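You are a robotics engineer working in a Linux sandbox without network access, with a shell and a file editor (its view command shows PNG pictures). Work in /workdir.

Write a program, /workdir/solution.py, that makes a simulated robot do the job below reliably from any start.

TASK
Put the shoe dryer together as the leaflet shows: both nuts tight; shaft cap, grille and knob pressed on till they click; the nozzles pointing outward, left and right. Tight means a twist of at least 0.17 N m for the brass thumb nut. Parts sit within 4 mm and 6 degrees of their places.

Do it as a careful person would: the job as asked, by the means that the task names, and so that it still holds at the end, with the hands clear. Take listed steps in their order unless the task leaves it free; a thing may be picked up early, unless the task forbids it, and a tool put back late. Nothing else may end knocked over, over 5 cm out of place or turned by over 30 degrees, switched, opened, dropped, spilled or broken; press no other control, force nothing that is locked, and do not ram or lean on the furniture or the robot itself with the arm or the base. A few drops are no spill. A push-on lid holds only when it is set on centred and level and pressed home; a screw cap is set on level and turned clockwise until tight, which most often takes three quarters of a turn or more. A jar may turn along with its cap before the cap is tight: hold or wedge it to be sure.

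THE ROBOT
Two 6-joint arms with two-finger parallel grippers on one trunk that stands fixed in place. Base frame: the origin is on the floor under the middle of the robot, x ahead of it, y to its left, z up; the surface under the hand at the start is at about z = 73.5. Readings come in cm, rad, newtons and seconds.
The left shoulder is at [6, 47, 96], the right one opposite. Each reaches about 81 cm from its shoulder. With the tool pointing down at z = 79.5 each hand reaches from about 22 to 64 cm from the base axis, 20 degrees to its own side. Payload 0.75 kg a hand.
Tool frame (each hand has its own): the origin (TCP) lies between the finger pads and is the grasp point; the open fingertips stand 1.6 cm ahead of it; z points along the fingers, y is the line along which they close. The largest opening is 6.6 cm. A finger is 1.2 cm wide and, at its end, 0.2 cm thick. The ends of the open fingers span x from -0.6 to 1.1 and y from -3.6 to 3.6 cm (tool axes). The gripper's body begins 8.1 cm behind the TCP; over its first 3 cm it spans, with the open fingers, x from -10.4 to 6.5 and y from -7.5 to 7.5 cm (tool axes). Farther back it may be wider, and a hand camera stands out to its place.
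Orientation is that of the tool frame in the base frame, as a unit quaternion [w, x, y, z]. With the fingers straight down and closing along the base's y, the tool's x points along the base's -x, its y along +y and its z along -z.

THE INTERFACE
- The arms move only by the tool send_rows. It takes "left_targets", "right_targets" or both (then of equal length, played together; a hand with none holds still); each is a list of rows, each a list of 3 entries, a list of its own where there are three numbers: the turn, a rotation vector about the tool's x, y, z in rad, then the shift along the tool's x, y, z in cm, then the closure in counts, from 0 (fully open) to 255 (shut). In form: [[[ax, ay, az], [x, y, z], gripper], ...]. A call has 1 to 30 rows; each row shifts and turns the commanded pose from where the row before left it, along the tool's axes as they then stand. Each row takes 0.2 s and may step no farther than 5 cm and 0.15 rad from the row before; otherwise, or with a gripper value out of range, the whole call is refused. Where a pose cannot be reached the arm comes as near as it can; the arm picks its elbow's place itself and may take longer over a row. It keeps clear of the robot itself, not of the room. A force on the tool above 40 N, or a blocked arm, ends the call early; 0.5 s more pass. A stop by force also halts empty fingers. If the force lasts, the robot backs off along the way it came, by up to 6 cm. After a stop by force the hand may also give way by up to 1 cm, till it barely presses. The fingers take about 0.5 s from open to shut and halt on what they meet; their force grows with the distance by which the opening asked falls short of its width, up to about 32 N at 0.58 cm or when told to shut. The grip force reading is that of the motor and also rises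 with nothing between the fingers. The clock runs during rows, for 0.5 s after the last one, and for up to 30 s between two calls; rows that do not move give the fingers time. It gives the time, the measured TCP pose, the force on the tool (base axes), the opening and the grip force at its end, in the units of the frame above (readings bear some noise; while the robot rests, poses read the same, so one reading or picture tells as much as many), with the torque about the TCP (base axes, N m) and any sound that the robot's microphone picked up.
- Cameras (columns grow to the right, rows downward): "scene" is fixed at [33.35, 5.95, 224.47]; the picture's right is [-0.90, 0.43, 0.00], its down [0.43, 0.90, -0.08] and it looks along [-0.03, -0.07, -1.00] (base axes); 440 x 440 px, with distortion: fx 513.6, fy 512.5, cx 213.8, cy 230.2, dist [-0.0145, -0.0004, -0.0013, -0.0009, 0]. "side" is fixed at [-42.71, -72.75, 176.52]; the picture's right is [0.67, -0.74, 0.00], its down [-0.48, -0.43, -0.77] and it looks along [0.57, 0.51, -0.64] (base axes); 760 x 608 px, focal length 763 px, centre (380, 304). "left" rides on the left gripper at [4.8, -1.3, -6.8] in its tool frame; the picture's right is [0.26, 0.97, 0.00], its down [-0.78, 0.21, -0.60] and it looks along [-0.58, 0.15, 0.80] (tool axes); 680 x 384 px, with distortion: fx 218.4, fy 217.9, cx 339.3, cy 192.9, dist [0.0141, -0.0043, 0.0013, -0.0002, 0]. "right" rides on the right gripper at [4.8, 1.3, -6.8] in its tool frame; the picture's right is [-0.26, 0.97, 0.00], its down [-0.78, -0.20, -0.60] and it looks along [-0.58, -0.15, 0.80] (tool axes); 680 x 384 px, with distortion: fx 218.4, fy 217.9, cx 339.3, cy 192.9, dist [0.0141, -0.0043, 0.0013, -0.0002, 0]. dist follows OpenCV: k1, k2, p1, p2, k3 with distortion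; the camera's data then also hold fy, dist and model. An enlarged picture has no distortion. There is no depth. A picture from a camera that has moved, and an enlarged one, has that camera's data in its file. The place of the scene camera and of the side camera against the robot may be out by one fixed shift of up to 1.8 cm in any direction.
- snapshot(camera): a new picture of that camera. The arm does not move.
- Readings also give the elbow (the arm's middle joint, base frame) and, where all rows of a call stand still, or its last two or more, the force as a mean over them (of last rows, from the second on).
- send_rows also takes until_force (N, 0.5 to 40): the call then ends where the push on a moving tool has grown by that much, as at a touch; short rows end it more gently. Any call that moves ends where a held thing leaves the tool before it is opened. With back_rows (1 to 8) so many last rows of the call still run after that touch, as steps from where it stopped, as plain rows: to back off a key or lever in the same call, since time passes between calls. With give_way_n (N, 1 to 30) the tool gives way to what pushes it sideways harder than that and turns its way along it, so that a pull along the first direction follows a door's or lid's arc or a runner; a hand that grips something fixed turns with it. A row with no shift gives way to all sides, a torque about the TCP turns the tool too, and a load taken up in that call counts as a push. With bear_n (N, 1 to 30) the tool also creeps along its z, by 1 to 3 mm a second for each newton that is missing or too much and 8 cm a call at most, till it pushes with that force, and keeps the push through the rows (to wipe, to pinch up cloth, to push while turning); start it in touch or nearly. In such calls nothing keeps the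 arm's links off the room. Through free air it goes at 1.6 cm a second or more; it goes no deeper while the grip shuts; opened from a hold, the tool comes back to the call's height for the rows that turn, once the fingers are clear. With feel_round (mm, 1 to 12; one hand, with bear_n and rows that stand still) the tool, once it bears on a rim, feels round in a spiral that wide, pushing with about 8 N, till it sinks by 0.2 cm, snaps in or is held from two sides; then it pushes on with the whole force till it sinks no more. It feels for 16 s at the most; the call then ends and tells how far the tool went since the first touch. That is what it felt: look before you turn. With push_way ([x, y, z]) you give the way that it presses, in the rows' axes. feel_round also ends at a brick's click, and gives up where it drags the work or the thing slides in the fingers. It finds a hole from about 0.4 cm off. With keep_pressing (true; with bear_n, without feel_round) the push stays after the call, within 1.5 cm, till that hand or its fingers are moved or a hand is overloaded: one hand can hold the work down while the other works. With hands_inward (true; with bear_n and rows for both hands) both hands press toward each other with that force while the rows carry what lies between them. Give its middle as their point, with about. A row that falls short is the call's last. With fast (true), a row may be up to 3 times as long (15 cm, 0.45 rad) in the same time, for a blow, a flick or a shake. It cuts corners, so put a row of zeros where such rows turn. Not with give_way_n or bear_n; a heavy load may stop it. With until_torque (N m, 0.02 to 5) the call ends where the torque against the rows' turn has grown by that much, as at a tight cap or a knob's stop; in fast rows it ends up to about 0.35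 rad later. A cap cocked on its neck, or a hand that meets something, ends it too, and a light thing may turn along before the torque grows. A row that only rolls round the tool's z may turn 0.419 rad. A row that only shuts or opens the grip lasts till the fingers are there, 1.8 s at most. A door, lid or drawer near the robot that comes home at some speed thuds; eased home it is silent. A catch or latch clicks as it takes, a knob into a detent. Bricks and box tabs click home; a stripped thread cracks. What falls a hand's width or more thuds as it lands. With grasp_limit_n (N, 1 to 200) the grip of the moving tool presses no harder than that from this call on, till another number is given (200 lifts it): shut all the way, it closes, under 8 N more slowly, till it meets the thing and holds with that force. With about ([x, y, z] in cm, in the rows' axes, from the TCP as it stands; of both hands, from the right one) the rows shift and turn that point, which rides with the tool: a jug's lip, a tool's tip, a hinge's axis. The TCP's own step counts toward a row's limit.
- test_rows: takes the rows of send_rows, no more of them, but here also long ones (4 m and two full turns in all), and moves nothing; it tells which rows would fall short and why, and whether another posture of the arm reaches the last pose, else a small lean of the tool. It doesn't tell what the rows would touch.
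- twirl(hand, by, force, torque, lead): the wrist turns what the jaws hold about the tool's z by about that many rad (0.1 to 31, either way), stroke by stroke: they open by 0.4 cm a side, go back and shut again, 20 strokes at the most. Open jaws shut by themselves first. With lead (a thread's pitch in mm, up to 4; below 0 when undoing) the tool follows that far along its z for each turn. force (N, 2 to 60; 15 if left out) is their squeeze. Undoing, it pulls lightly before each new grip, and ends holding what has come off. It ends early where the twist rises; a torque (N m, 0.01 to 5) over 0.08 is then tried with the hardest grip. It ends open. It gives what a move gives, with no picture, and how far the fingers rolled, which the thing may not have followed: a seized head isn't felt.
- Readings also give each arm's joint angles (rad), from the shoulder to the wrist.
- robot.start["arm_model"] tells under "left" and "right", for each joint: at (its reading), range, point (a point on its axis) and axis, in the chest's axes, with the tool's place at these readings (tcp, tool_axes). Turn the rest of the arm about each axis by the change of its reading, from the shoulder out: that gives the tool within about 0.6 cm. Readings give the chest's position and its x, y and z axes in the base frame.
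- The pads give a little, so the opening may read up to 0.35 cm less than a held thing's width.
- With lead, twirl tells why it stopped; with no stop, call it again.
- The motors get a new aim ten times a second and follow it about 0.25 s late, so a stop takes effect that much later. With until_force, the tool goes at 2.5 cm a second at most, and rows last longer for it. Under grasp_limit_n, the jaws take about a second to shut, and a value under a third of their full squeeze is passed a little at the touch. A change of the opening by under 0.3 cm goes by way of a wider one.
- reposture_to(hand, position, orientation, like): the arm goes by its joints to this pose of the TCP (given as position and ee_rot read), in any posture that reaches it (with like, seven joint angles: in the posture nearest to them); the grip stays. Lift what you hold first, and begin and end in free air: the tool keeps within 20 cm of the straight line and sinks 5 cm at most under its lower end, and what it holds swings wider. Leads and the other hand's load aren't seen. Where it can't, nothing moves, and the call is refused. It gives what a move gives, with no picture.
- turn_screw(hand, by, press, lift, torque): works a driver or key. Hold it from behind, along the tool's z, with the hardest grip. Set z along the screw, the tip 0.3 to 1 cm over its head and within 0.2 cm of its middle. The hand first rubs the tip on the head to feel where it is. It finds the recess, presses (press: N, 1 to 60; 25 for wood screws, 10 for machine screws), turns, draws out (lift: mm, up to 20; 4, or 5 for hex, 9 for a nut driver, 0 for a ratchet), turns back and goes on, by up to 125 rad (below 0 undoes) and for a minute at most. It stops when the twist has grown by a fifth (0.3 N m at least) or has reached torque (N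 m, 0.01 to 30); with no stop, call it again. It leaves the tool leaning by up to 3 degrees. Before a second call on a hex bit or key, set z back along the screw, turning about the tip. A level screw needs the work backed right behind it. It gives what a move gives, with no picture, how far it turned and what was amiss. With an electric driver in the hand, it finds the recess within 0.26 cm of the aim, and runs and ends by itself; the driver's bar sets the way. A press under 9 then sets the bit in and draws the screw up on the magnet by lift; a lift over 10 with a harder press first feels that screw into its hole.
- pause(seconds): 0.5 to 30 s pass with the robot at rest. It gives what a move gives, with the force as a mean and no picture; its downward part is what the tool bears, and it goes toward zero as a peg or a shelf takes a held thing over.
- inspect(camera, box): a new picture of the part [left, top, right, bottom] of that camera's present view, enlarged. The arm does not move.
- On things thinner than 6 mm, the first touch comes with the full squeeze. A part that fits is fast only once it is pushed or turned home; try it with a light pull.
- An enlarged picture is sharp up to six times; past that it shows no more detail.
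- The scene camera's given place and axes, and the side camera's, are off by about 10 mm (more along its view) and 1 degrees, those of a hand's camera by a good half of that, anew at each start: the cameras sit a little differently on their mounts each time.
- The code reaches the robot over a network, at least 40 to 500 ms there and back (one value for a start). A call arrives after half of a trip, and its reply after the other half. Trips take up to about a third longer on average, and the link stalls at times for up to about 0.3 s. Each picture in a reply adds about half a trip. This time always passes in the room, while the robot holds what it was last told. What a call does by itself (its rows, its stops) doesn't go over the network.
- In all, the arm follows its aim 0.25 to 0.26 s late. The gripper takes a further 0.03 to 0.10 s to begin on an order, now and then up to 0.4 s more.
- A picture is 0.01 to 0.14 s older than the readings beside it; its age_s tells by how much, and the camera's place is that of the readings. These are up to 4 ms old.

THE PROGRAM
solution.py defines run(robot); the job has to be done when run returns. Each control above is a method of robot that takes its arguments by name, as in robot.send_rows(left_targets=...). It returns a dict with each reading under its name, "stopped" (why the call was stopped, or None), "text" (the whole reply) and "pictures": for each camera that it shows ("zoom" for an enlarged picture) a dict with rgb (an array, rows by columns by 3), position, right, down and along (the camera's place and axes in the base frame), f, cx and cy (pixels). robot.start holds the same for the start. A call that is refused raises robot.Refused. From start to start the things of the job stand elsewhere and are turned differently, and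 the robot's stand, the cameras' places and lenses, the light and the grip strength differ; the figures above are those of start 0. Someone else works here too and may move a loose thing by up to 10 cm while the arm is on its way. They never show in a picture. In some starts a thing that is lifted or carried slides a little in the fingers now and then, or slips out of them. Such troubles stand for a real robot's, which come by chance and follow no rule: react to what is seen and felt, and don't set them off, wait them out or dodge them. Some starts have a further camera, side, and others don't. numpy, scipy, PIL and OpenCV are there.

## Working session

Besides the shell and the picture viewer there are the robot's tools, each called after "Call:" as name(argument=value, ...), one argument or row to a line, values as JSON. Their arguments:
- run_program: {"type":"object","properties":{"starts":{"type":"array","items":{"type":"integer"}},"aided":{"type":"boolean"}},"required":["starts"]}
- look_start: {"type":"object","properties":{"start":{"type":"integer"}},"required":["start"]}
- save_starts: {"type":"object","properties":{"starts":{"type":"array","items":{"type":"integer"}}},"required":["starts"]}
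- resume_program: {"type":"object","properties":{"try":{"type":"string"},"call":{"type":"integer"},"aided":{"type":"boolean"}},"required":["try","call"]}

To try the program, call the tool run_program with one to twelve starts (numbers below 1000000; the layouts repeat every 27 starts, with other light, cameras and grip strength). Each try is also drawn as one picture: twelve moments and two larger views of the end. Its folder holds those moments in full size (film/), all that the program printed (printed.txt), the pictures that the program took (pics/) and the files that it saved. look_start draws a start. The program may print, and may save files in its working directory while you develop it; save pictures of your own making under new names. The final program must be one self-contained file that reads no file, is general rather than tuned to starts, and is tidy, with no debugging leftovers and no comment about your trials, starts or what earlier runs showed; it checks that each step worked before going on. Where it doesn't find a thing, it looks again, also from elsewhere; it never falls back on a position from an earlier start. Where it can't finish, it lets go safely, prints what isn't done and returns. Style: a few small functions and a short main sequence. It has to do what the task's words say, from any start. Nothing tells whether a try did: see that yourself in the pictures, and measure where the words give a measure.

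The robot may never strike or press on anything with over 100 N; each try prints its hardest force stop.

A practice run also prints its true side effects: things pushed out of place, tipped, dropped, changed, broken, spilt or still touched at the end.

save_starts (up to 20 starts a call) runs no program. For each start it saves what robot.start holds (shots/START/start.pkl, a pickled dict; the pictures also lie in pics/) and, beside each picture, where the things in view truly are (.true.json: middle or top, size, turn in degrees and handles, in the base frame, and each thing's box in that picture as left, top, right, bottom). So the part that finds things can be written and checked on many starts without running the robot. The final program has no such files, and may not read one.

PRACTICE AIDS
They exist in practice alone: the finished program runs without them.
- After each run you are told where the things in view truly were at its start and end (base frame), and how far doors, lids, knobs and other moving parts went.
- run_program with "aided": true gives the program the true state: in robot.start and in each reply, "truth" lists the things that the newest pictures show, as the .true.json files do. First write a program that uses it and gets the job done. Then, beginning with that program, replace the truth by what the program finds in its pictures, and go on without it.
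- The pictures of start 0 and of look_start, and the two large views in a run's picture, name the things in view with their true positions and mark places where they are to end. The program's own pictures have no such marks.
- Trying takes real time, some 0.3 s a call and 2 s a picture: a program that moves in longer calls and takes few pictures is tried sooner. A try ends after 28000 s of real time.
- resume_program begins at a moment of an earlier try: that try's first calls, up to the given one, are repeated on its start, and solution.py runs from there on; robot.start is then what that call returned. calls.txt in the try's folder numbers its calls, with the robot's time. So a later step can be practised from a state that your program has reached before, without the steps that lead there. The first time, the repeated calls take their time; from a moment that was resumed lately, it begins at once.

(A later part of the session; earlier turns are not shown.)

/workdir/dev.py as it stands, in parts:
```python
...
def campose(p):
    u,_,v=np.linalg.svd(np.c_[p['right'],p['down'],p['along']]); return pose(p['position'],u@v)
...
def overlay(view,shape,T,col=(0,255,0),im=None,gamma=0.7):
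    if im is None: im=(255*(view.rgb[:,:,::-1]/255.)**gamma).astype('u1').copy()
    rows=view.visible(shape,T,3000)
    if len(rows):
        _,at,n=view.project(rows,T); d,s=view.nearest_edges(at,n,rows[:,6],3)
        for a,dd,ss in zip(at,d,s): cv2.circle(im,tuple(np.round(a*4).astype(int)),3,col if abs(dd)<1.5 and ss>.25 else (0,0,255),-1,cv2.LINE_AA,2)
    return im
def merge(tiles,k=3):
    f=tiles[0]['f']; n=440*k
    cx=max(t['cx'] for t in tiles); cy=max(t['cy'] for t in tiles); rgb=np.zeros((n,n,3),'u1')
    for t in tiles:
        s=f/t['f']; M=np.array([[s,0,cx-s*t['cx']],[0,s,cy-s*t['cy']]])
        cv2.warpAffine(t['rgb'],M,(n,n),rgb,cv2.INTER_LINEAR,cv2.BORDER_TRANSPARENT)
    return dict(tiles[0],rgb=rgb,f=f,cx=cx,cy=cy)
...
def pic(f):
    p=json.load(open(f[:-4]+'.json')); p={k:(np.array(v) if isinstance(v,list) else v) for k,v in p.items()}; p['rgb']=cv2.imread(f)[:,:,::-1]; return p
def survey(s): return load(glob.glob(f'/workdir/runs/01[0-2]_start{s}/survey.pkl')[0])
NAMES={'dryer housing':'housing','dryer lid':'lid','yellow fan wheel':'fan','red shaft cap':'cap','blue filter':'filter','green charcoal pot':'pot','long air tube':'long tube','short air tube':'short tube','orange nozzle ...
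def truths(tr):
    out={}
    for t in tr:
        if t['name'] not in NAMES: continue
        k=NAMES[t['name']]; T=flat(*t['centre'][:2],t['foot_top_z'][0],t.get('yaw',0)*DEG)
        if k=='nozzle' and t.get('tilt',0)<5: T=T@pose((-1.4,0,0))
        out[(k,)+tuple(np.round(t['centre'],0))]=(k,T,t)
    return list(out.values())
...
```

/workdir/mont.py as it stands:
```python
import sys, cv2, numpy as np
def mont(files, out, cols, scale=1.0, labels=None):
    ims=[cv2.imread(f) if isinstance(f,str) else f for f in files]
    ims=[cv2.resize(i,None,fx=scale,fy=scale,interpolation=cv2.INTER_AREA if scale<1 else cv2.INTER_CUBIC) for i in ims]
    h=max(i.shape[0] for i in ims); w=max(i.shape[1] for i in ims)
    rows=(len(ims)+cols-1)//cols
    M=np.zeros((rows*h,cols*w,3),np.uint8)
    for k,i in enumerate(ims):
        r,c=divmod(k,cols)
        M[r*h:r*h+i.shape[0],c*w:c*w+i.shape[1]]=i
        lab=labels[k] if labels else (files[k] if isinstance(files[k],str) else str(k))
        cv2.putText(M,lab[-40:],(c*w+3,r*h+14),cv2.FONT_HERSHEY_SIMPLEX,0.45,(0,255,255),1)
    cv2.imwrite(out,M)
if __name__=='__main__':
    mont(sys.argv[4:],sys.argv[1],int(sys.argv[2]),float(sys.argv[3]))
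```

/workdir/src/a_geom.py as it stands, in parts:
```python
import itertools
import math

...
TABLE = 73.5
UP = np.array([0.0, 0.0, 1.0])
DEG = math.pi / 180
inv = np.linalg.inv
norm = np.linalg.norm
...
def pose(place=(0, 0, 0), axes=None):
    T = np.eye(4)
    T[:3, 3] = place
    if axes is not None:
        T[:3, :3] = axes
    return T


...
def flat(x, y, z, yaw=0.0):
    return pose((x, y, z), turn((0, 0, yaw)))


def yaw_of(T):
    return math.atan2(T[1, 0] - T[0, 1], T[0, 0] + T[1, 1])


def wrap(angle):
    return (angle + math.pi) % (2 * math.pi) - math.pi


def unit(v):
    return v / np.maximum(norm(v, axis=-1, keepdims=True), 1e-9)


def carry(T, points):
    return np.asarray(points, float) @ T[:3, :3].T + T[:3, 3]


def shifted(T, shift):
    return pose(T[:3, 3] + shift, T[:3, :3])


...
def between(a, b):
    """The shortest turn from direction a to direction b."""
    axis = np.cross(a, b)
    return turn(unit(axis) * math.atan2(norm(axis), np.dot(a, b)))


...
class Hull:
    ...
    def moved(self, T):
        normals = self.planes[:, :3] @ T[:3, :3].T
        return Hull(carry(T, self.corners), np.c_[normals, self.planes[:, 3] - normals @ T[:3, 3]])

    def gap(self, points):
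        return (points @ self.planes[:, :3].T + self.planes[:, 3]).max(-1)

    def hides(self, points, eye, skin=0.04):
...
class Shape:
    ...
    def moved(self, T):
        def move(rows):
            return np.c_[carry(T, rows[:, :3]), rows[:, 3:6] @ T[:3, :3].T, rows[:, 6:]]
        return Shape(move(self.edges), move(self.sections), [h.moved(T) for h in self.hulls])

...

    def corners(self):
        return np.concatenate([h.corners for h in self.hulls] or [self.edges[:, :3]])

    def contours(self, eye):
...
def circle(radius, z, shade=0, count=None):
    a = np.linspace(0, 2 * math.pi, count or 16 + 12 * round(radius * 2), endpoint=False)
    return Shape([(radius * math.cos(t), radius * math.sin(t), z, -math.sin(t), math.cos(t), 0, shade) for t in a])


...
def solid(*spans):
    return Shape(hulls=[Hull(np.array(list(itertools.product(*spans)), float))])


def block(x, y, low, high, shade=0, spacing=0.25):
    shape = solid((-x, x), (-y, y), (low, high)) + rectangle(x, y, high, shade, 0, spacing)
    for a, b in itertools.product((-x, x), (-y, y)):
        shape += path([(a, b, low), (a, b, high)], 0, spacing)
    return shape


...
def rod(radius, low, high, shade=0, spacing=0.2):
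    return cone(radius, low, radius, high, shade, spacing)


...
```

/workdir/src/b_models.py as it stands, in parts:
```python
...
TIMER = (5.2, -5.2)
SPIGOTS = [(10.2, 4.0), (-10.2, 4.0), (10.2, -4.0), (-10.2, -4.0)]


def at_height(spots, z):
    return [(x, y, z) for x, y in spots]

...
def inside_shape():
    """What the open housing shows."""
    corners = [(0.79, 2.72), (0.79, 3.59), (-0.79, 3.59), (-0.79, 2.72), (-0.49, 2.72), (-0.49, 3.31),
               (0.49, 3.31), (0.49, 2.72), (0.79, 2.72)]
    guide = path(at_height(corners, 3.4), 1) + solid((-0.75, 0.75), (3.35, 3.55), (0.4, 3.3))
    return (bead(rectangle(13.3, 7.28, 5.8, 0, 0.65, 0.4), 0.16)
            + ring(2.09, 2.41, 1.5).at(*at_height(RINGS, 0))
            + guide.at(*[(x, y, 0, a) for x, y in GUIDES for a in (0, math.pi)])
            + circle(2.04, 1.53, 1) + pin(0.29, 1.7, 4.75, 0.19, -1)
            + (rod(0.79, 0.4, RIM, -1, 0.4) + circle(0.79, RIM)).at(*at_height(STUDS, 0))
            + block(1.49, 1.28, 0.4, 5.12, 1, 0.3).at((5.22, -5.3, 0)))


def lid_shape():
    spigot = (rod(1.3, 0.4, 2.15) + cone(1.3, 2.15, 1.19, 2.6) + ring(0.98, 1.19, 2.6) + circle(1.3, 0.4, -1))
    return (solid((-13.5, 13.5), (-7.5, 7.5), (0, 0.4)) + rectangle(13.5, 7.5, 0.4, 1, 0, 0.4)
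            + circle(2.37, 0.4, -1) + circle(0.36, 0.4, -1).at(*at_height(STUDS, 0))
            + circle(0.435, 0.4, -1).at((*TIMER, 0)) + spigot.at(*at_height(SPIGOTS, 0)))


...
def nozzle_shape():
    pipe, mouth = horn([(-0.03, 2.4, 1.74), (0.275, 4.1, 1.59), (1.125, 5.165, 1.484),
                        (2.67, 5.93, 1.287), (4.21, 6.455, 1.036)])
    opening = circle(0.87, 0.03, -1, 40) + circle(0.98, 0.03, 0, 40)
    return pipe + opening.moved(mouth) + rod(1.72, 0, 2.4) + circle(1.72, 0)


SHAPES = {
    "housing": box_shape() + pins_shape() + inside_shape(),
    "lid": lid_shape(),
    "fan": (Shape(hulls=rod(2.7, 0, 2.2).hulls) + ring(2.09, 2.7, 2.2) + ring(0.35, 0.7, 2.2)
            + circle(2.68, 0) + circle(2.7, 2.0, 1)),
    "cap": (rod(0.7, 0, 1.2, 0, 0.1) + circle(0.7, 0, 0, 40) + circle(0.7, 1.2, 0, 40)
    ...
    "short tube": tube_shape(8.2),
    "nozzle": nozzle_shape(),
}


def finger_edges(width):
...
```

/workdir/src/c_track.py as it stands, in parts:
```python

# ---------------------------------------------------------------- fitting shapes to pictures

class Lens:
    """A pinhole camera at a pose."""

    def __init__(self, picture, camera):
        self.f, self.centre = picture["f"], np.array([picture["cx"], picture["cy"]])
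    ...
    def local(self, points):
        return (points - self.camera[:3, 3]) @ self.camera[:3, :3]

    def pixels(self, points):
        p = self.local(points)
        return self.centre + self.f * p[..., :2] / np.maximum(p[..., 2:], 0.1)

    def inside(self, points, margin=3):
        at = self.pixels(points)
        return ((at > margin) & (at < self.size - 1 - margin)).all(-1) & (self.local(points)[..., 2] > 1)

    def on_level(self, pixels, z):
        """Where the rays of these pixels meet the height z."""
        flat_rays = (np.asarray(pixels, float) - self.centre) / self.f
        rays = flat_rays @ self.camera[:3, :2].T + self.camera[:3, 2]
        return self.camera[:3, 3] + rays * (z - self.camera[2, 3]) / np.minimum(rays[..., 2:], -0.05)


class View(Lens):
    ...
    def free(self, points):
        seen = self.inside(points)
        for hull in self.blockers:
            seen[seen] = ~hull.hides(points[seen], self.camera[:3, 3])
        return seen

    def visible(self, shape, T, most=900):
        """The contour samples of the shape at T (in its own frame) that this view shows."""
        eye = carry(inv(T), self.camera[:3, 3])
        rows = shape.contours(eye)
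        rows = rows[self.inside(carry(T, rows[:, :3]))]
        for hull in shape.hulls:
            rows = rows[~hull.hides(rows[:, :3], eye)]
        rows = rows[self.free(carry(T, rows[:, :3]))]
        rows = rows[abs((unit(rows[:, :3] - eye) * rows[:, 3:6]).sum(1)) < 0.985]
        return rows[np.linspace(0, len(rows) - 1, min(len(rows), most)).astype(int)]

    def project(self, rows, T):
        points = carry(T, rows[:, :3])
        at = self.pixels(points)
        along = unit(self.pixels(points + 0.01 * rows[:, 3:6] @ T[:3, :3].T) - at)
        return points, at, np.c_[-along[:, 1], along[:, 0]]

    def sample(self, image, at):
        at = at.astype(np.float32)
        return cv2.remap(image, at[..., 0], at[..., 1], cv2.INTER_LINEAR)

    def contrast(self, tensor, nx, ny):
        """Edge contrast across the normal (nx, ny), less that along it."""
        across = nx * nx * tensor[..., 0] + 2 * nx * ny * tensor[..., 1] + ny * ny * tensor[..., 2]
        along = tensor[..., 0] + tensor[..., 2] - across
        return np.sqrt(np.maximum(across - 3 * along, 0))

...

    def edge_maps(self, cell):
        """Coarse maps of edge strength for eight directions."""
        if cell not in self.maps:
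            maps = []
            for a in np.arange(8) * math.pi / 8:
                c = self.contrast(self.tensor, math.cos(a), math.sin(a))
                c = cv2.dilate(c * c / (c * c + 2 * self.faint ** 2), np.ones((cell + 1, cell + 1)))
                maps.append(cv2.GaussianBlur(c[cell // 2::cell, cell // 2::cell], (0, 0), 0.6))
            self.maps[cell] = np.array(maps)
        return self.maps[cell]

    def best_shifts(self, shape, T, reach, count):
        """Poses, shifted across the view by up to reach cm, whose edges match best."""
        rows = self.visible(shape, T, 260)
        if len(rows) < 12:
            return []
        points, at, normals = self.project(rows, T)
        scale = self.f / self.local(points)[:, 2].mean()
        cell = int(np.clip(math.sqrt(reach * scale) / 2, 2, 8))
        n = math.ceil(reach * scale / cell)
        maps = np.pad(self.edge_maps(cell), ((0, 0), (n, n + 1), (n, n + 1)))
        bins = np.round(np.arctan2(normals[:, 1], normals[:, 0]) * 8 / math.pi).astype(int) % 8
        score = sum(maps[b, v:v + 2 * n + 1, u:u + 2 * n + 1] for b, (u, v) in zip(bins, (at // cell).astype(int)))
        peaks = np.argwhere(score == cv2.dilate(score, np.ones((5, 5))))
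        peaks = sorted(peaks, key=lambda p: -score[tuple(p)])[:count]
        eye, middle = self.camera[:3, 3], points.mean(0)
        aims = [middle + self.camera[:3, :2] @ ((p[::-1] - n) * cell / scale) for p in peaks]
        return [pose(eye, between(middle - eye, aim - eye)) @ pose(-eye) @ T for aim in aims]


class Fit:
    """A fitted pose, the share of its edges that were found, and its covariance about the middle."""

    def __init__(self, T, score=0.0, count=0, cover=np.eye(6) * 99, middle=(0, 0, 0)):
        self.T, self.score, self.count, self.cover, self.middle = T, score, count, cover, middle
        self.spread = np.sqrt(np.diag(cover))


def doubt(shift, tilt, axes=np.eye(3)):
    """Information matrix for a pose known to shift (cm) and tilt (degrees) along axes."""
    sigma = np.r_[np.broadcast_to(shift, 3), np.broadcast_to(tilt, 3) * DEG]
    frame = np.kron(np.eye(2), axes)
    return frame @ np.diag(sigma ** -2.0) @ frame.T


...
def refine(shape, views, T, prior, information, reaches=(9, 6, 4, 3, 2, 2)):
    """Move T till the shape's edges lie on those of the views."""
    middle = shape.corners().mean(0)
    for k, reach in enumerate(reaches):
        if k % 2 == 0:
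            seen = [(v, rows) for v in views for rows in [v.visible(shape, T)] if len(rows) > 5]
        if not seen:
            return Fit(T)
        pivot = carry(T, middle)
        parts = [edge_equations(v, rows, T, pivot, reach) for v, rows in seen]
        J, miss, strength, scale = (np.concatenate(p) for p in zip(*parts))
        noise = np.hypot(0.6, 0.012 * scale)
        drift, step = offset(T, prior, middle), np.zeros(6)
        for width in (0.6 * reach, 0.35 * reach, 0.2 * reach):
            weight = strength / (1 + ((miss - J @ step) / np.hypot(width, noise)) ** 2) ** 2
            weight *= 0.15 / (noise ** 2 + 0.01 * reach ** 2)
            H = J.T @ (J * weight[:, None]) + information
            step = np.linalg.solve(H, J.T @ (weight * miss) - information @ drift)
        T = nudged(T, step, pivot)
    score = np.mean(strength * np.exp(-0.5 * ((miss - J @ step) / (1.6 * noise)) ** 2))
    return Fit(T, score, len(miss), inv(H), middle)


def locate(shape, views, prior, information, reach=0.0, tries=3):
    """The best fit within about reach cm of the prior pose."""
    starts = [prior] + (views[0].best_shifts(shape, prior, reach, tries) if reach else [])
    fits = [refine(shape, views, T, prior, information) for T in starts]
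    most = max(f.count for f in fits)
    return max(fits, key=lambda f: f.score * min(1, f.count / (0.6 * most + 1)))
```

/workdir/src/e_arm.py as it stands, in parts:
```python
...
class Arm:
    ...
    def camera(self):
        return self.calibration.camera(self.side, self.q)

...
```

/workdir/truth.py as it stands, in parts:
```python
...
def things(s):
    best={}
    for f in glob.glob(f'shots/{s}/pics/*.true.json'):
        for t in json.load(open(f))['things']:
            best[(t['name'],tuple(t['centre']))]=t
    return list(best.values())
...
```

View /workdir/v/a.png

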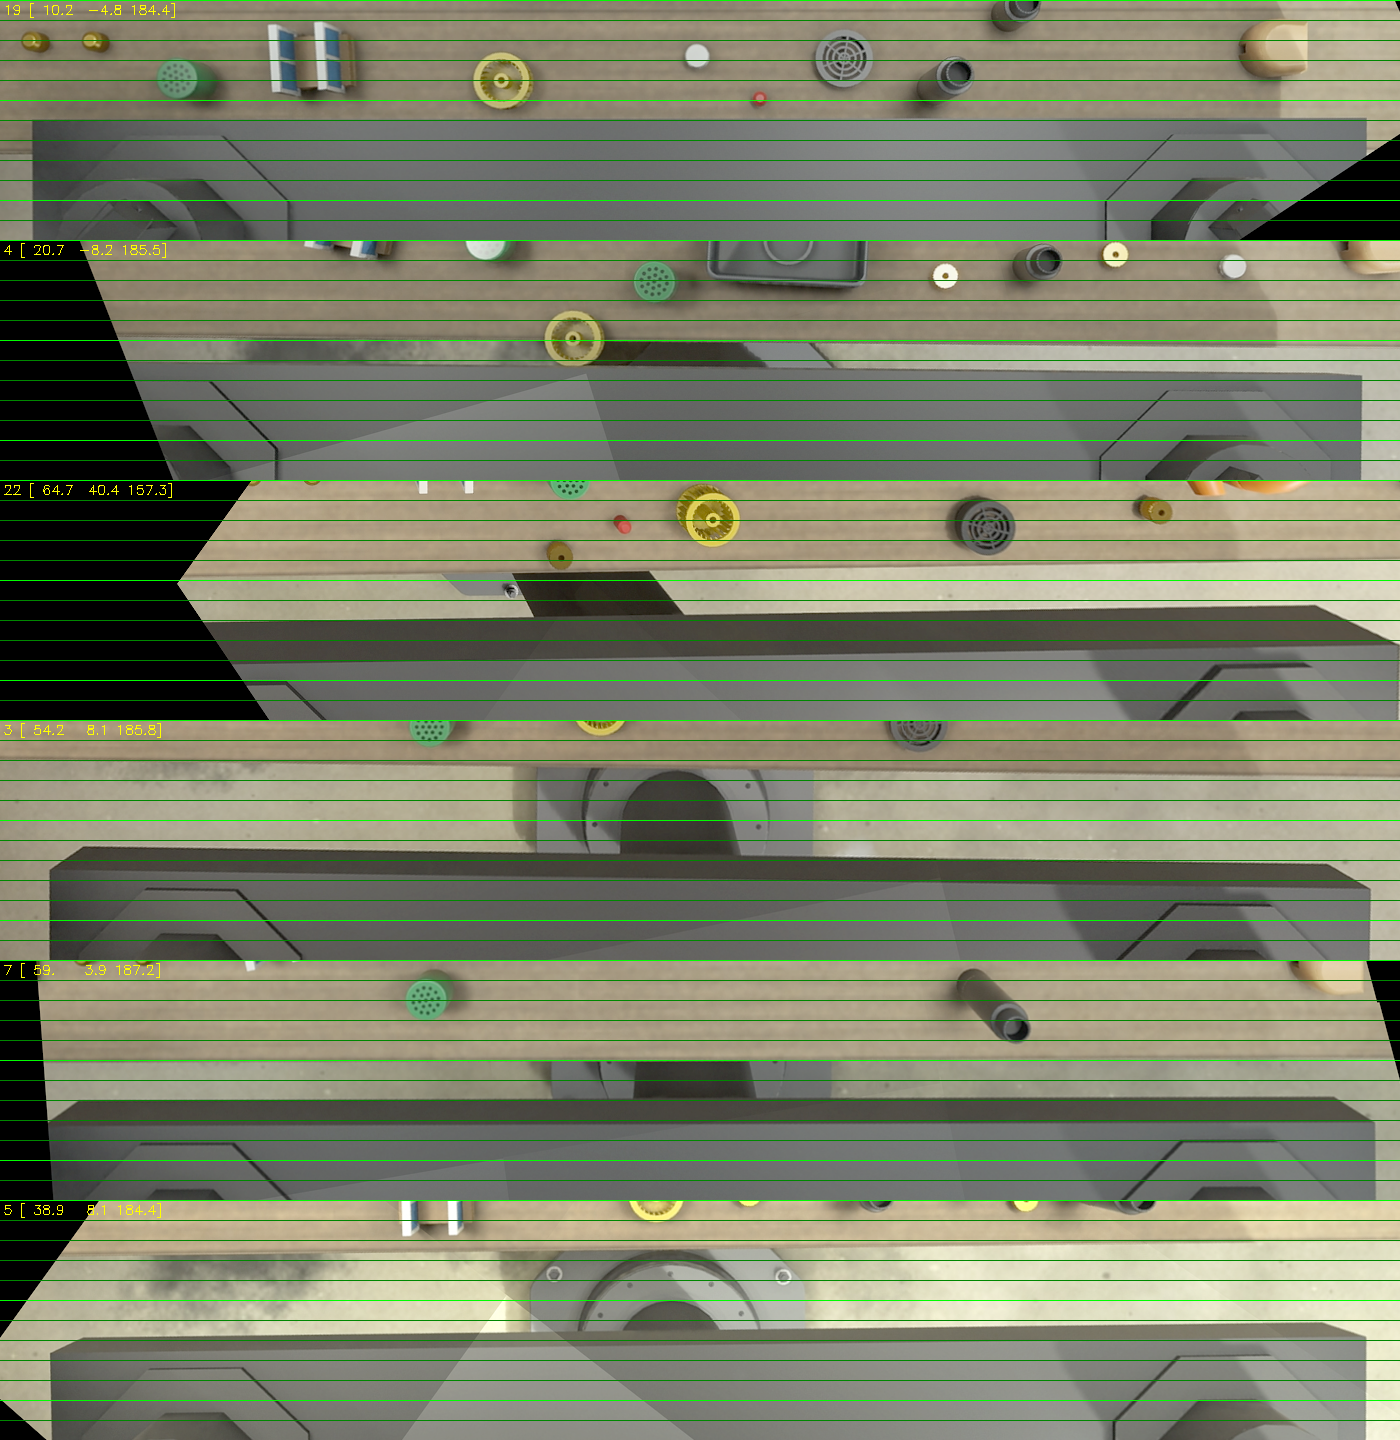

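```bash
cd /workdir && export OMP_NUM_THREADS=1 && python - <<'E'
t=open('src/c_track.py').read()
a=t.index('    def edge_maps(self, cell):'); b=t.index('class Fit:')
t=t[:a]+'''    def edge_maps(self, cell):
        """Coarse, padded maps of edge strength for eight directions."""
        if cell not in self.maps:
            maps = []
            for a in np.arange(8) * math.pi / 8:
                c = self.contrast(self.tensor, math.cos(a), math.sin(a))
                c = cv2.dilate(c * c / (c * c + 2 * self.faint ** 2), np.ones((cell + 1, cell + 1)))
                maps.append(np.pad(cv2.GaussianBlur(c[cell // 2::cell, cell // 2::cell], (0, 0), 0.6), PAD))
            self.maps[cell] = maps
        return self.maps[cell]

    def best_shifts(self, shape, T, reach, count, paint=None):
        """Scores and poses, shifted across the view by up to reach cm, where the edges
        match best; with a paint mask, also where the body lies on that paint."""
        rows = self.visible(shape, T, 200)
        if len(rows) < 12:
            return []
        points, at, normals = self.project(rows, T)
        scale = self.f / self.local(points)[:, 2].mean()
        cell = int(np.clip(math.sqrt(reach * scale) / 2, 2, 8))
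        n = min(math.ceil(reach * scale / cell), PAD - 2)
        maps = self.edge_maps(cell)
        bins = np.round(np.arctan2(normals[:, 1], normals[:, 0]) * 8 / math.pi).astype(int) % 8
        corners = (at // cell).astype(int) + PAD - n
        score = sum(maps[b][v:v + 2 * n + 1, u:u + 2 * n + 1] for b, (u, v) in zip(bins, corners)) / len(at)
        if paint is not None:
            grid = cell * np.stack(np.meshgrid(*[np.arange(-n, n + 1)] * 2), -1).reshape(-1, 2)
            body = self.sample(paint, self.pixels(carry(T, shape.body))[:, None] + grid)
            score *= body.mean(0).reshape(score.shape) ** 0.5
        peaks = np.argwhere(score == cv2.dilate(score, np.ones((5, 5))))
        peaks = peaks[np.argsort(-score[tuple(peaks.T)])[:count]]
        middle = points.mean(0)
        aims = middle + (peaks[:, ::-1] - n) @ self.camera[:3, :2].T * cell / scale
        return [(score[tuple(p)], pose(self.eye, between(middle - self.eye, aim - self.eye)) @ pose(-self.eye) @ T)
                for p, aim in zip(peaks, aims)]


'''+t[b:]
t=t.replace('''pictures

class Lens''','''pictures

PAD = 48


class Lens''')
t=t.replace('''    starts = [prior] + (views[0].best_shifts(shape, prior, reach, tries) if reach else [])
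''','''    starts = [prior] + ([T for _, T in views[0].best_shifts(shape, prior, reach, tries)] if reach else [])
''').replace("middle = shape.corners().mean(0)\n","middle = shape.middle\n")
open('src/c_track.py','w').write(t)
t=open('src/a_geom.py').read()
t=t.replace('''    def corners(self):
        return np.concatenate([h.corners for h in self.hulls] or [self.edges[:, :3]])
''','''    @functools.cached_property
    def corners(self):
        return np.concatenate([h.corners for h in self.hulls] or [self.edges[:, :3]])

    @functools.cached_property
    def middle(self):
        return (self.corners.min(0) + self.corners.max(0)) / 2

    @functools.cached_property
    def radius(self):
        return norm(self.corners - self.middle, axis=1).max()

    @functools.cached_property
    def body(self):
        """Points spread through the inside."""
        points = np.concatenate([h.middle + k * (h.corners - h.middle) for h in self.hulls for k in (0.4, 0.75)])
        return np.random.default_rng(0).permutation(points)[:40]
''').replace("import itertools\n","import collections\nimport functools\nimport itertools\n")
open('src/a_geom.py','w').write(t)
t=open('src/b_models.py').read()
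t=t.replace('''    "nozzle": nozzle_shape(),
''','''    "nozzle": nozzle_shape(),
    "rack": (block(12.6, 2.4, 0, 0.8, 1, 0.4)
             + (rod(1.1, 0.8, 2.0) + circle(1.1, 2.0)).at(*[(x, 0, 0) for x in (-10.65, -3.55, 3.55, 10.65)])),
''')
open('src/b_models.py','w').write(t)
E
cat > src/f_find.py <<'E'


# ---------------------------------------------------------------- finding things

TINTS = {  # hue, saturation and brightness, measured against the table's wood
    "orange": ((-74, -48), (0.65, 9), (-9, 9)),
    "yellow": ((-100, -73), (0.52, 9), (-9, 9)),
    "red": ((-46, -15), (0.42, 9), (-9, 9)),
    "green": ((-195, -150), (0.1, 9), (-9, 9)),
    "blue": ((-250, -210), (0.15, 9), (-9, 9)),
    "white": ((-270, 90), (0, 0.24), (0.15, 9)),
    "grey": ((-270, 90), (0, 0.2), (-9, 0.2)),
    "black": ((-270, 90), (0, 0.45), (-9, -0.75)),
    "beech": ((-75, -48), (0.25, 0.62), (0.12, 9)),
    "wood": ((-78, -44), (0.22, 0.5), (-9, 9)),
}

Kind = collections.namedtuple("Kind", "count tints yaws foot")
KINDS = {
    "housing": Kind(1, "grey black", range(0, 180, 5), 0),
    "lid": Kind(1, "white", range(0, 180, 5), 0),
    "long tube": Kind(2, "grey black", [0], 0),
    "nozzle": Kind(4, "orange", range(0, 360, 20), 0),
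    "short tube": Kind(2, "grey black", [0], 0),
    "filter": Kind(2, "blue white", range(0, 180, 12), 0.6),
    "pot": Kind(2, "green", [0], 0),
    "fan": Kind(1, "yellow", [0], 0),
    "grille": Kind(1, "grey black", [0], 0),
    "nut": Kind(2, "yellow white", [0], 0),
    "knob": Kind(1, "white", [0], 0),
    "cap": Kind(1, "red", [0], 0),
    "rack": Kind(1, "beech", range(0, 180, 5), 0),
}
NOZZLE_DOWN = [(0.15, 0.97, 0.2), (0.15, -0.97, 0.2), (-0.4, 0, 0.92)]
BENCH = (17.5, 84), (-72, 66)


def table_grid(spacing, x=BENCH[0], y=BENCH[1], z=TABLE):
    return np.stack(np.meshgrid(np.arange(*x, spacing), np.arange(*y, spacing), [z], indexing="ij"), -1)[:, :, 0]


class Survey(View):
    """A wide view that is searched by colour and shape."""

    def __init__(self, picture, camera, blockers=()):
        super().__init__(picture, camera, blockers)
        self.open = np.ones(self.rgb.shape[:2], np.float32)
        self.claim(self.blockers)
        light = np.log(cv2.GaussianBlur(self.rgb.astype(np.float32), (0, 0), 0.8) + 8)
        grid = table_grid(1.5, (26, 66)).reshape(-1, 3)
        seen = self.sample(light, self.pixels(grid[self.free(grid)])[None])[0]
        warmth = seen[:, 0] - seen[:, 2]
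        red, green, blue = cv2.split(light - np.median(seen[warmth >= np.quantile(warmth, 0.35)], 0).astype(np.float32))
        a, b = red - green + 0.17, blue - (red + green) / 2 - 0.3
        self.colour = cv2.merge([(np.degrees(np.arctan2(b, a)) + 270) % 360 - 270, np.hypot(a, b), (red + green + blue) / 3])

    def claim(self, hulls):
        """Keep later searches off these solids."""
        for hull in hulls:
            if self.local(hull.corners)[:, 2].min() > 0.5:
                cv2.fillConvexPoly(self.open, cv2.convexHull(self.pixels(hull.corners).round().astype(np.int32)), 0)

    def paint(self, tints):
        masks = [cv2.inRange(self.colour, *zip(*TINTS[name])) for name in tints.split()]
        return (np.max(masks, 0) > 0) * self.open

    def blobs(self, paint, radius, z, near, count):
        """Places at the height z where patches of paint of about this radius lie."""
        grid = table_grid(0.4, z=z)
        top = self.sample(paint, self.pixels(grid)) * self.inside(grid)
        size = radius / 0.4
        blob = cv2.GaussianBlur(top, (0, 0), 0.45 * size) - 0.9 * cv2.GaussianBlur(top, (0, 0), 1.1 * size)
        if near is not None:
            blob *= norm(grid[..., :2] - near[0][:2], axis=2) < near[1]
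        while count and blob.max() > 0.03:
            row, column = np.unravel_index(blob.argmax(), blob.shape)
            cv2.circle(blob, (int(column), int(row)), int(5 + 0.6 * size), 0, -1)
            count -= 1
            yield grid[row, column]

    def search(self, kind, near=None):
        """Likely fits of this kind of thing, the best first; near is a place and a distance."""
        shape, paint, guesses = SHAPES[kind], self.paint(KINDS[kind].tints), []
        for down in [-UP] + NOZZLE_DOWN * (kind == "nozzle"):
            rest = resting(kind, pose(axes=between(np.array(down), -UP)))
            middle = carry(rest, shape.middle)
            for place in self.blobs(paint, shape.radius, middle[2], near, 2 * KINDS[kind].count + 6):
                found = []
                for yaw in KINDS[kind].yaws:
                    T = flat(*place, yaw * DEG) @ pose(-middle) @ rest
                    found += [(score, self.grounded(kind, S, T)) for score, S
                              in self.best_shifts(shape, T, 1.5 + 0.45 * shape.radius, 2, paint)]
                guesses += sorted(found, key=lambda g: -g[0])[:3]
        guesses = sorted(guesses, key=lambda g: -g[0])[:5 * KINDS[kind].count + 5]
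        if kind in ("housing", "lid"):
            guesses = [(0, T @ flat(0, 0, 0, a)) for _, T in guesses[:4] for a in (0, math.pi)]
        fits = [refine(shape, [self], T, T, resting_doubt(kind, T)) for _, T in guesses]
        return sorted(fits, key=lambda fit: -self.merit(kind, fit, paint))

    def grounded(self, kind, seen, rest):
        """The attitude rest, moved level to where the pose seen lies in the picture."""
        middle = carry(rest, SHAPES[kind].middle)
        return shifted(rest, self.on_level(self.pixels(carry(seen, SHAPES[kind].middle)), middle[2]) - middle)

    def merit(self, kind, fit, paint=None):
        paint = self.paint(KINDS[kind].tints) if paint is None else paint
        share = self.sample(paint, self.pixels(carry(fit.T, SHAPES[kind].body))[None]).mean()
        return fit.score * min(1, share / 0.7)


def resting(kind, T):
    """T, raised or lowered till the thing stands on the table."""
    return shifted(T, UP * (TABLE + KINDS[kind].foot - carry(T, SHAPES[kind].corners)[:, 2].min()))


def resting_doubt(kind, T):
    if kind == "nozzle":
        return doubt((3, 3, 0.3), (3, 3, 30) if T[2, 2] > 0.99 else (8, 8, 30))
    return doubt((3, 3, 0.02), (0.05, 0.05, 10))
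E
cat > t16.py <<'E'
from dev import *
def run(s,show=False):
    d=survey(s); m=merge(d['tiles']); tr=truths(d['truth']); t0=time.process_time()
    V=Survey(m,campose(m)); out=[]; txt=''
    im=(255*(V.rgb[:,:,::-1]/255.)**.8).astype('u1').copy()
    for kind in KINDS:
        t1=time.process_time(); fits=V.search(kind); txt+=f' |{kind[:5]}'
        for n in range(KINDS[kind].count+1):
            paint=V.paint(KINDS[kind].tints)
            if not fits: break
            f=max(fits,key=lambda f:V.merit(kind,f,paint)); me=V.merit(kind,f,paint)
            if n==KINDS[kind].count: txt+=' (%d)'%(100*me); break
            if kind=='housing':
                H=[T for k,T,t in tr if k=='housing'][0]; fix=H@inv(f.T)
            c=carry(fix@f.T,SHAPES[kind].middle); T=fix@f.T
            cand=[t for k,_,t in tr if k==kind]; txt+=' %d'%(100*me)
            if cand:
                t=min(cand,key=lambda t:norm(c[:2]-t['centre'][:2])); e=norm(c[:2]-t['centre'][:2])
                if e>1.2: txt+='!!%.1f'%e
                if kind=='housing' and norm(fix[:2,:2]-np.eye(2))>.2: txt+='!!flip'
                if kind in('lid','nozzle','filter'):
                    dy=wrap(yaw_of(T)-t['yaw']*DEG); dy=wrap(2*dy)/2 if kind=='filter' else dy
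                    tl=math.acos(T[2,2])/DEG
                    if abs(tl-t.get('tilt',0))>10: txt+='!!tilt%d/%d'%(tl,t.get('tilt',0))
                    elif tl<30 and abs(dy)>8*DEG: txt+='!!yaw%d'%(dy/DEG)
            overlay(V,SHAPES[kind],f.T,im=im); u,v=V.pixels(f.T[:3,3]); cv2.putText(im,kind+' %d'%(100*me),(int(u)+15,int(v)),0,.6,(255,255,0),2)
            hs=[h.moved(f.T) for h in SHAPES[kind].hulls]; V.claim(hs); V.blockers+=hs
    print(s,'%.0fs'%(time.process_time()-t0),txt,flush=True)
    cv2.imwrite(f'v/s{s}.jpg',im)
for s in sys.argv[1:]: run(int(s))
E
python t16.py 19 0 22
```

```text
19 48s  |housi 50 (0) |lid 27 (10) |long  13!!50.5 9!!49.6 (9) |nozzl 71 70 67 57 (3) |short 41!!17.1 20!!48.7 (19) |filte 67 67 (38) |pot 74 48 (5) |fan 83 (6) |grill 23 (20) |nut 74 73 (64) |knob 77 (29) |cap 83 (33) |rack 25 (21)
0 44s  |housi 56!!flip (0) |lid 19!!64.2!!yaw179 (9) |long  19!!18.1 18!!6.8 (17) |nozzl 73!!58.4!!yaw130 70!!36.8!!yaw-178 68!!39.2!!yaw-84 65!!64.8!!yaw173 (1) |short 30!!48.3 20!!17.6 (16) |filte 37!!39.8!!yaw-86 37!!45.5!!yaw-86 (36) |pot 52!!58.9 44!!58.0 (0) |fan 84!!29.2 (11) |grill 24 (24) |nut 84 77 (56) |knob 65 (28) |cap 82!!51.3 (33) |rack 47 (18)
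22 47s  |housi 33 (0) |lid 11!!38.8!!yaw8 (9) |long  10!!44.6 8!!45.7 (8) |nozzl 54!!1.2 53!!2.1!!yaw-8 48!!2.8 43!!tilt161/0 (16) |short 51!!11.0 19!!40.5 (19) |filte 29!!85.8!!yaw64 27!!62.8!!yaw-51 (17) |pot 45 43 (4) |fan 59 (4) |grill 46 (22) |nut 73 69 (38) |knob 44 (34) |cap 59 (5) |rack 30 (9)
```

View /workdir/v/s0.jpg

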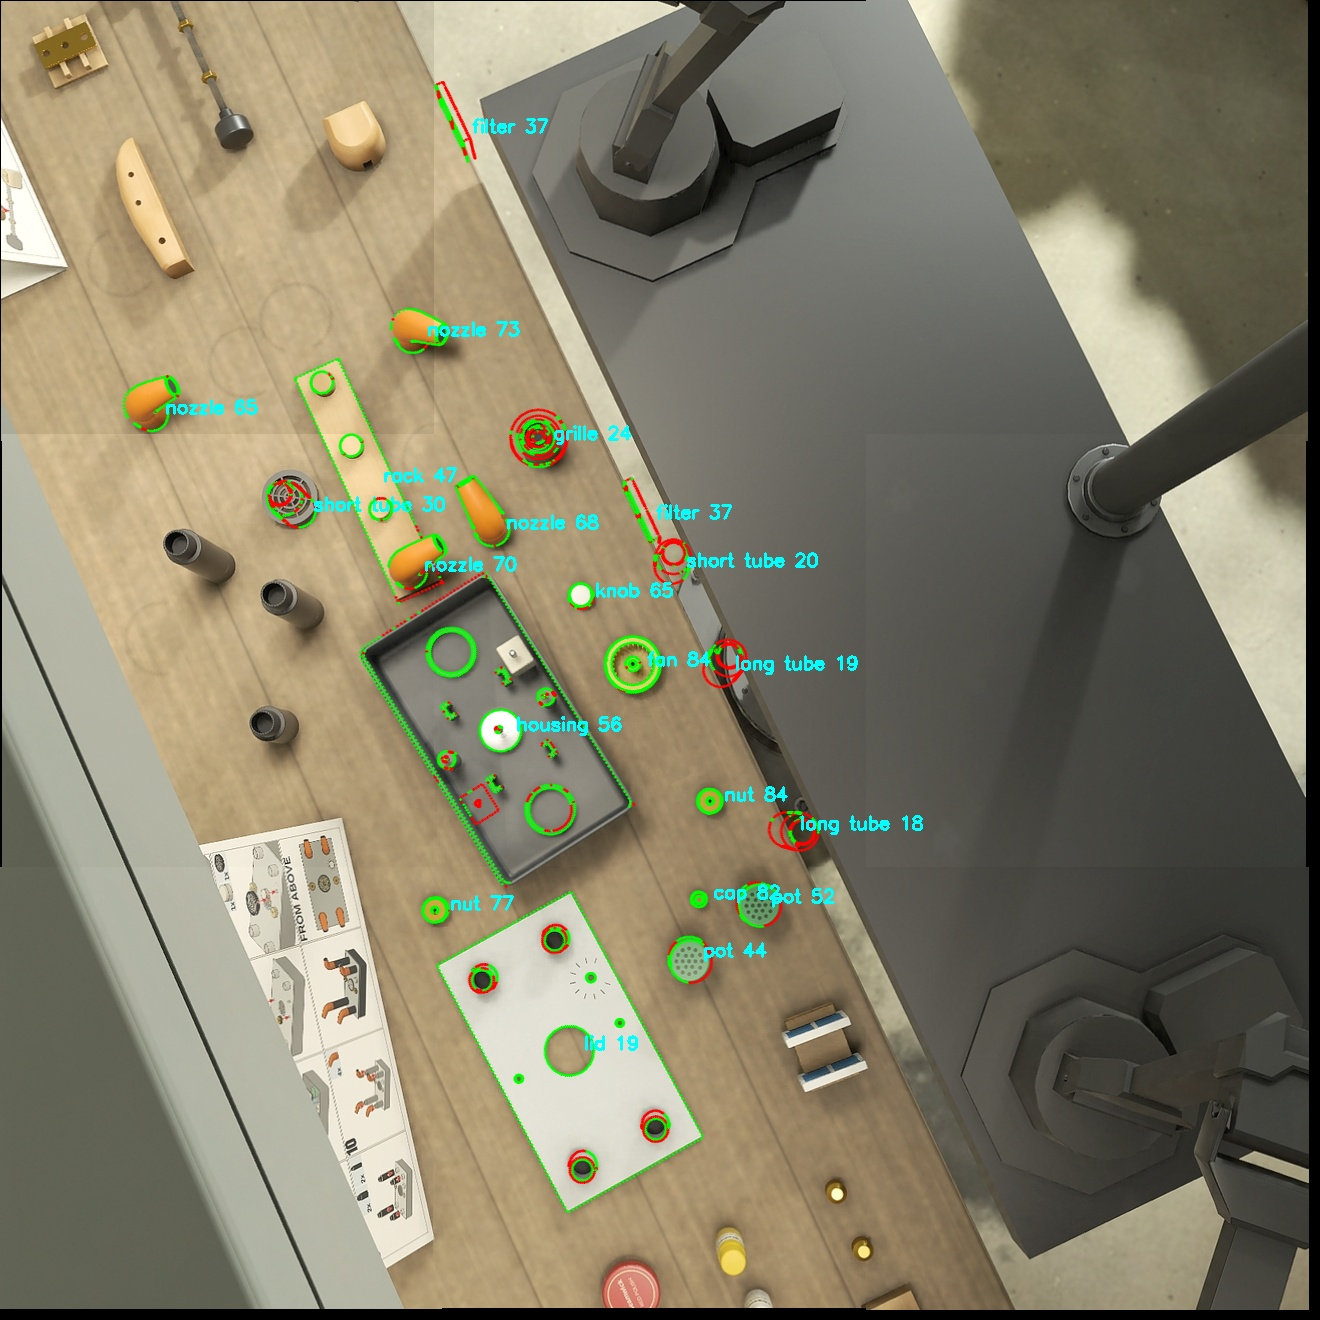

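```bash
cd /workdir && export OMP_NUM_THREADS=1 && python - <<'E'
t=open('src/a_geom.py').read()
t=t.replace('''        points = np.concatenate([h.middle + k * (h.corners - h.middle) for h in self.hulls for k in (0.4, 0.75)])
        return np.random.default_rng(0).permutation(points)[:40]
''','''        points = np.random.default_rng(0).uniform(self.corners.min(0), self.corners.max(0), (1000, 3))
        return points[np.min([h.gap(points) for h in self.hulls], 0) < -0.08][:40]
''')
open('src/a_geom.py','w').write(t)
t=open('src/c_track.py').read()
t=t.replace('''        seen = self.inside(points)
        for hull in self.blockers:
            seen[seen] = ~hull.hides(points[seen], self.camera[:3, 3])
        return seen
''','''        seen = self.inside(points)
        if seen.any():
            aim = unit(points[seen].mean(0) - self.eye)
            spread = math.acos(min(1, (unit(points[seen] - self.eye) @ aim).min()))
            for hull in self.blockers:
                way = hull.middle - self.eye
                far = math.sqrt(way @ way)
                if far < hull.radius or math.acos(min(1, way @ aim / far)) < spread + math.asin(hull.radius / far):
                    seen[seen] = ~hull.hides(points[seen], self.eye)
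        return seen
''')
t=t.replace('''        rows = rows[self.inside(carry(T, rows[:, :3]))]
        for hull in shape.hulls:
            rows = rows[~hull.hides(rows[:, :3], eye)]
        rows = rows[self.free(carry(T, rows[:, :3]))]
        rows = rows[abs((unit(rows[:, :3] - eye) * rows[:, 3:6]).sum(1)) < 0.985]
        return rows[np.linspace(0, len(rows) - 1, min(len(rows), most)).astype(int)]
''','''        rows = rows[self.free(carry(T, rows[:, :3]))]
        rows = rows[abs((unit(rows[:, :3] - eye) * rows[:, 3:6]).sum(1)) < 0.985]
        rows = rows[np.linspace(0, len(rows) - 1, min(len(rows), most)).astype(int)]
        for hull in shape.hulls:
            rows = rows[~hull.hides(rows[:, :3], eye)]
        return rows
''').replace('most=900','most=1200').replace('self.visible(shape, T, 200)','self.visible(shape, T, 240)')
t=t.replace('''    most = max(f.count for f in fits)
''','''    most = max(f.count for f in fits)
''')
open('src/c_track.py','w').write(t)
t=open('src/b_models.py').read()
t=t.replace('''            + block(1.49, 1.28, 0.4, 5.12, 1, 0.3).at((5.22, -5.3, 0)))
''','''            + MARKS["housing"])
''').replace('''+ circle(0.435, 0.4, -1).at((*TIMER, 0)) + spigot''','''+ MARKS["lid"] + spigot''')
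t=t.replace('''(-10.2, -4.0)]
''','''(-10.2, -4.0)]
MARKS = {"housing": block(1.49, 1.28, 0.4, 5.12, 1, 0.3).at((5.22, -5.3, 0)),
         "lid": circle(0.435, 0.4, -1).at((*TIMER, 0))}
PLATFORM = solid((-20, 17.5), (-61, 61), (76.8, 82.9)) + rod(9, 82.9, 100).at((6, 47, 0), (6, -47, 0))
''',1)
open('src/b_models.py','w').write(t)
t=open('src/f_find.py').read()
t=t.replace('''(red + green + blue) / 3])
''','''(red + green + blue) / 3])
        self.masks = {name: cv2.inRange(self.colour, *zip(*ranges)) // 255 for name, ranges in TINTS.items()}
''').replace("np.ones(self.rgb.shape[:2], np.float32)","np.ones(self.rgb.shape[:2], np.uint8)")
t=t.replace('''        masks = [cv2.inRange(self.colour, *zip(*TINTS[name])) for name in tints.split()]
        return (np.max(masks, 0) > 0) * self.open
''','''        return (functools.reduce(cv2.max, [self.masks[name] for name in tints.split()]) * self.open).astype(np.float32)

    def from_above(self, image, grid):
        return self.sample(image, self.pixels(grid)) * self.inside(grid)

    def table_edge(self):
        """How near to the robot the table's wood comes."""
        grid = table_grid(0.4, (15, 45), (-50, 50))
        wooden = self.from_above(self.masks["wood"], grid).sum(1) > 0.4 * self.inside(grid).sum(1)
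        return grid[np.argmax(wooden), 0, 0]

    def claim_backdrop(self):
        """Keep later searches off the wall, the leaflet and other broad things."""
        broad = cv2.morphologyEx(1 - self.masks["wood"], cv2.MORPH_CLOSE, np.ones((3, 3))) * self.open
        scale = self.f / (self.eye[2] - TABLE)
        core = cv2.distanceTransform(broad, cv2.DIST_L2, 3) < 5 * scale
        self.open[cv2.distanceTransform(core.astype(np.uint8), cv2.DIST_L2, 3) < 5.5 * scale] = 0
''').replace('''        top = self.sample(paint, self.pixels(grid)) * self.inside(grid)
''','''        top = self.from_above(paint, grid) * (grid[..., 0] > self.edge - 1)
''').replace('''    def claim(self, hulls):''','''        self.edge = self.table_edge()

    def claim(self, hulls):''').replace("items()}\n\n        self.edge","items()}\n        self.edge")
t=t.replace('''        if kind in ("housing", "lid"):
            guesses = [(0, T @ flat(0, 0, 0, a)) for _, T in guesses[:4] for a in (0, math.pi)]
        fits = [refine(shape, [self], T, T, resting_doubt(kind, T)) for _, T in guesses]
''','''        fits = [refine(shape, [self], T, T, resting_doubt(kind, T)) for _, T in guesses]
        fits = [self.facing(kind, fit) for fit in fits] if kind in MARKS else fits
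''').replace('''    def grounded(''','''    def facing(self, kind, fit):
        """Of a fit and its half turn, the one on which the timer's side is right."""
        ways = [fit.T, fit.T @ flat(0, 0, 0, math.pi)]
        T = max(ways, key=lambda T: refine(MARKS[kind], [self], T, T, doubt(0.05, 0.1), (3, 2)).score)
        return refine(SHAPES[kind], [self], T, T, resting_doubt(kind, T), (3, 2))

    def grounded(''')
t=t.replace("range(0, 180, 5), 0),\n    \"lid\"","range(0, 180, 5), 0),\n    \"lid\"")
open('src/f_find.py','w').write(t)
t=open('t16.py').read()
t=t.replace("V=Survey(m,campose(m));","V=Survey(m,campose(m),PLATFORM.hulls);").replace("txt=''","txt='%.1f'%V.edge").replace("    print(s,'%.0fs'","        if kind=='lid': V.claim_backdrop()\n    im[V.open==0]//=2\n    print(s,'%.0fs'")
open('t16.py','w').write(t)
E
python -m cProfile -s cumtime t16.py 0 | head -40 | cut -c1-260
```

```text
0 33s 20.6 |housi 61 (2) |lid 49 (11) |long  61 60 (32) |nozzl 73 70 68 65 (2) |short 60 54 (30) |filte 67 64 (60) |pot 52 44 (0) |fan 84 (8) |grill 42 (12) |nut 84 77 (56) |knob 65 (28) |cap 82 (33) |rack 51 (15)
         5184364 function calls (5167202 primitive calls) in 34.557 seconds

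   Ordered by: cumulative time

   ncalls  tottime  percall  cumtime  percall filename:lineno(function)
    540/1    0.018    0.000   34.560   34.560 {built-in method builtins.exec}
        1    0.002    0.002   34.560   34.560 t16.py:1(<module>)
        1    0.540    0.540   32.676   32.676 t16.py:2(run)
       13    0.098    0.008   29.895    2.300 f_find.py:98(search)
     1940    2.585    0.001   22.883    0.012 c_track.py:110(best_shifts)
     2498    0.780    0.000   13.116    0.005 c_track.py:58(visible)
    24065    3.792    0.000    6.630    0.000 a_geom.py:103(hides)
      219    0.317    0.001    5.960    0.027 c_track.py:159(refine)
       72    0.013    0.000    5.301    0.074 __init__.py:1(<module>)
     3049    2.006    0.001    4.168    0.001 {built-in method builtins.sum}
     2499    1.269    0.001    3.966    0.002 c_track.py:46(free)
     2498    0.546    0.000    2.726    0.001 a_geom.py:156(contours)
     6988    0.055    0.000    2.463    0.000 c_track.py:75(sample)
   199954    2.393    0.000    2.393    0.000 {method 'reduce' of 'numpy.ufunc' objects}
     1074    0.095    0.000    2.333    0.002 c_track.py:151(edge_equations)
     6988    2.083    0.000    2.083    0.000 {remap}
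    14961    0.597    0.000    1.907    0.000 numeric.py:1556(cross)
    659/1    0.013    0.000    1.882    1.882 <frozen importlib._bootstrap>:1349(_find_and_load)
    657/1    0.009    0.000    1.882    1.882 <frozen importlib._bootstrap>:1304(_find_and_load_unlocked)
    630/1    0.007    0.000    1.882    1.882 <frozen importlib._bootstrap>:911(_load_unlocked)
    513/1    0.005    0.000    1.881    1.881 <frozen importlib._bootstrap_external>:1017(exec_module)
   1552/3    0.013    0.000    1.881    0.627 <frozen importlib._bootstrap>:480(_call_with_frames_removed)
        1    0.001    0.001    1.878    1.878 dev.py:1(<module>)
        1    0.145    0.145    1.703    1.703 f_find.py:45(__init__)
     1095    0.479    0.000    1.620    0.001 c_track.py:85(nearest_edges)
    61202    0.738    0.000    1.561    0.000 _linalg.py:2623(norm)
   377613    1.509    0.000    1.509    0.000 c_track.py:123(<genexpr>)
   510/29    0.003    0.000    1.431    0.049 {built-in method builtins.__import__}
   531/70    0.004    0.000    1.389    0.020 <frozen importlib._bootstrap>:1398(_handle_fromlist)
        1    0.000    0.000    1.336    1.336 a_geom.py:1(<module>)
        1    0.773    0.773    1.294    1.294 c_track.py:36(__init__)
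        1    0.000    0.000    1.239    1.239 _interpolate.py:1(<module>)
     3895    0.086    0.000    1.207    0.000 a_geom.py:72(between)
    44966    0.334    0.000    1.162    0.000 numeric.py:1482(moveaxis)
```

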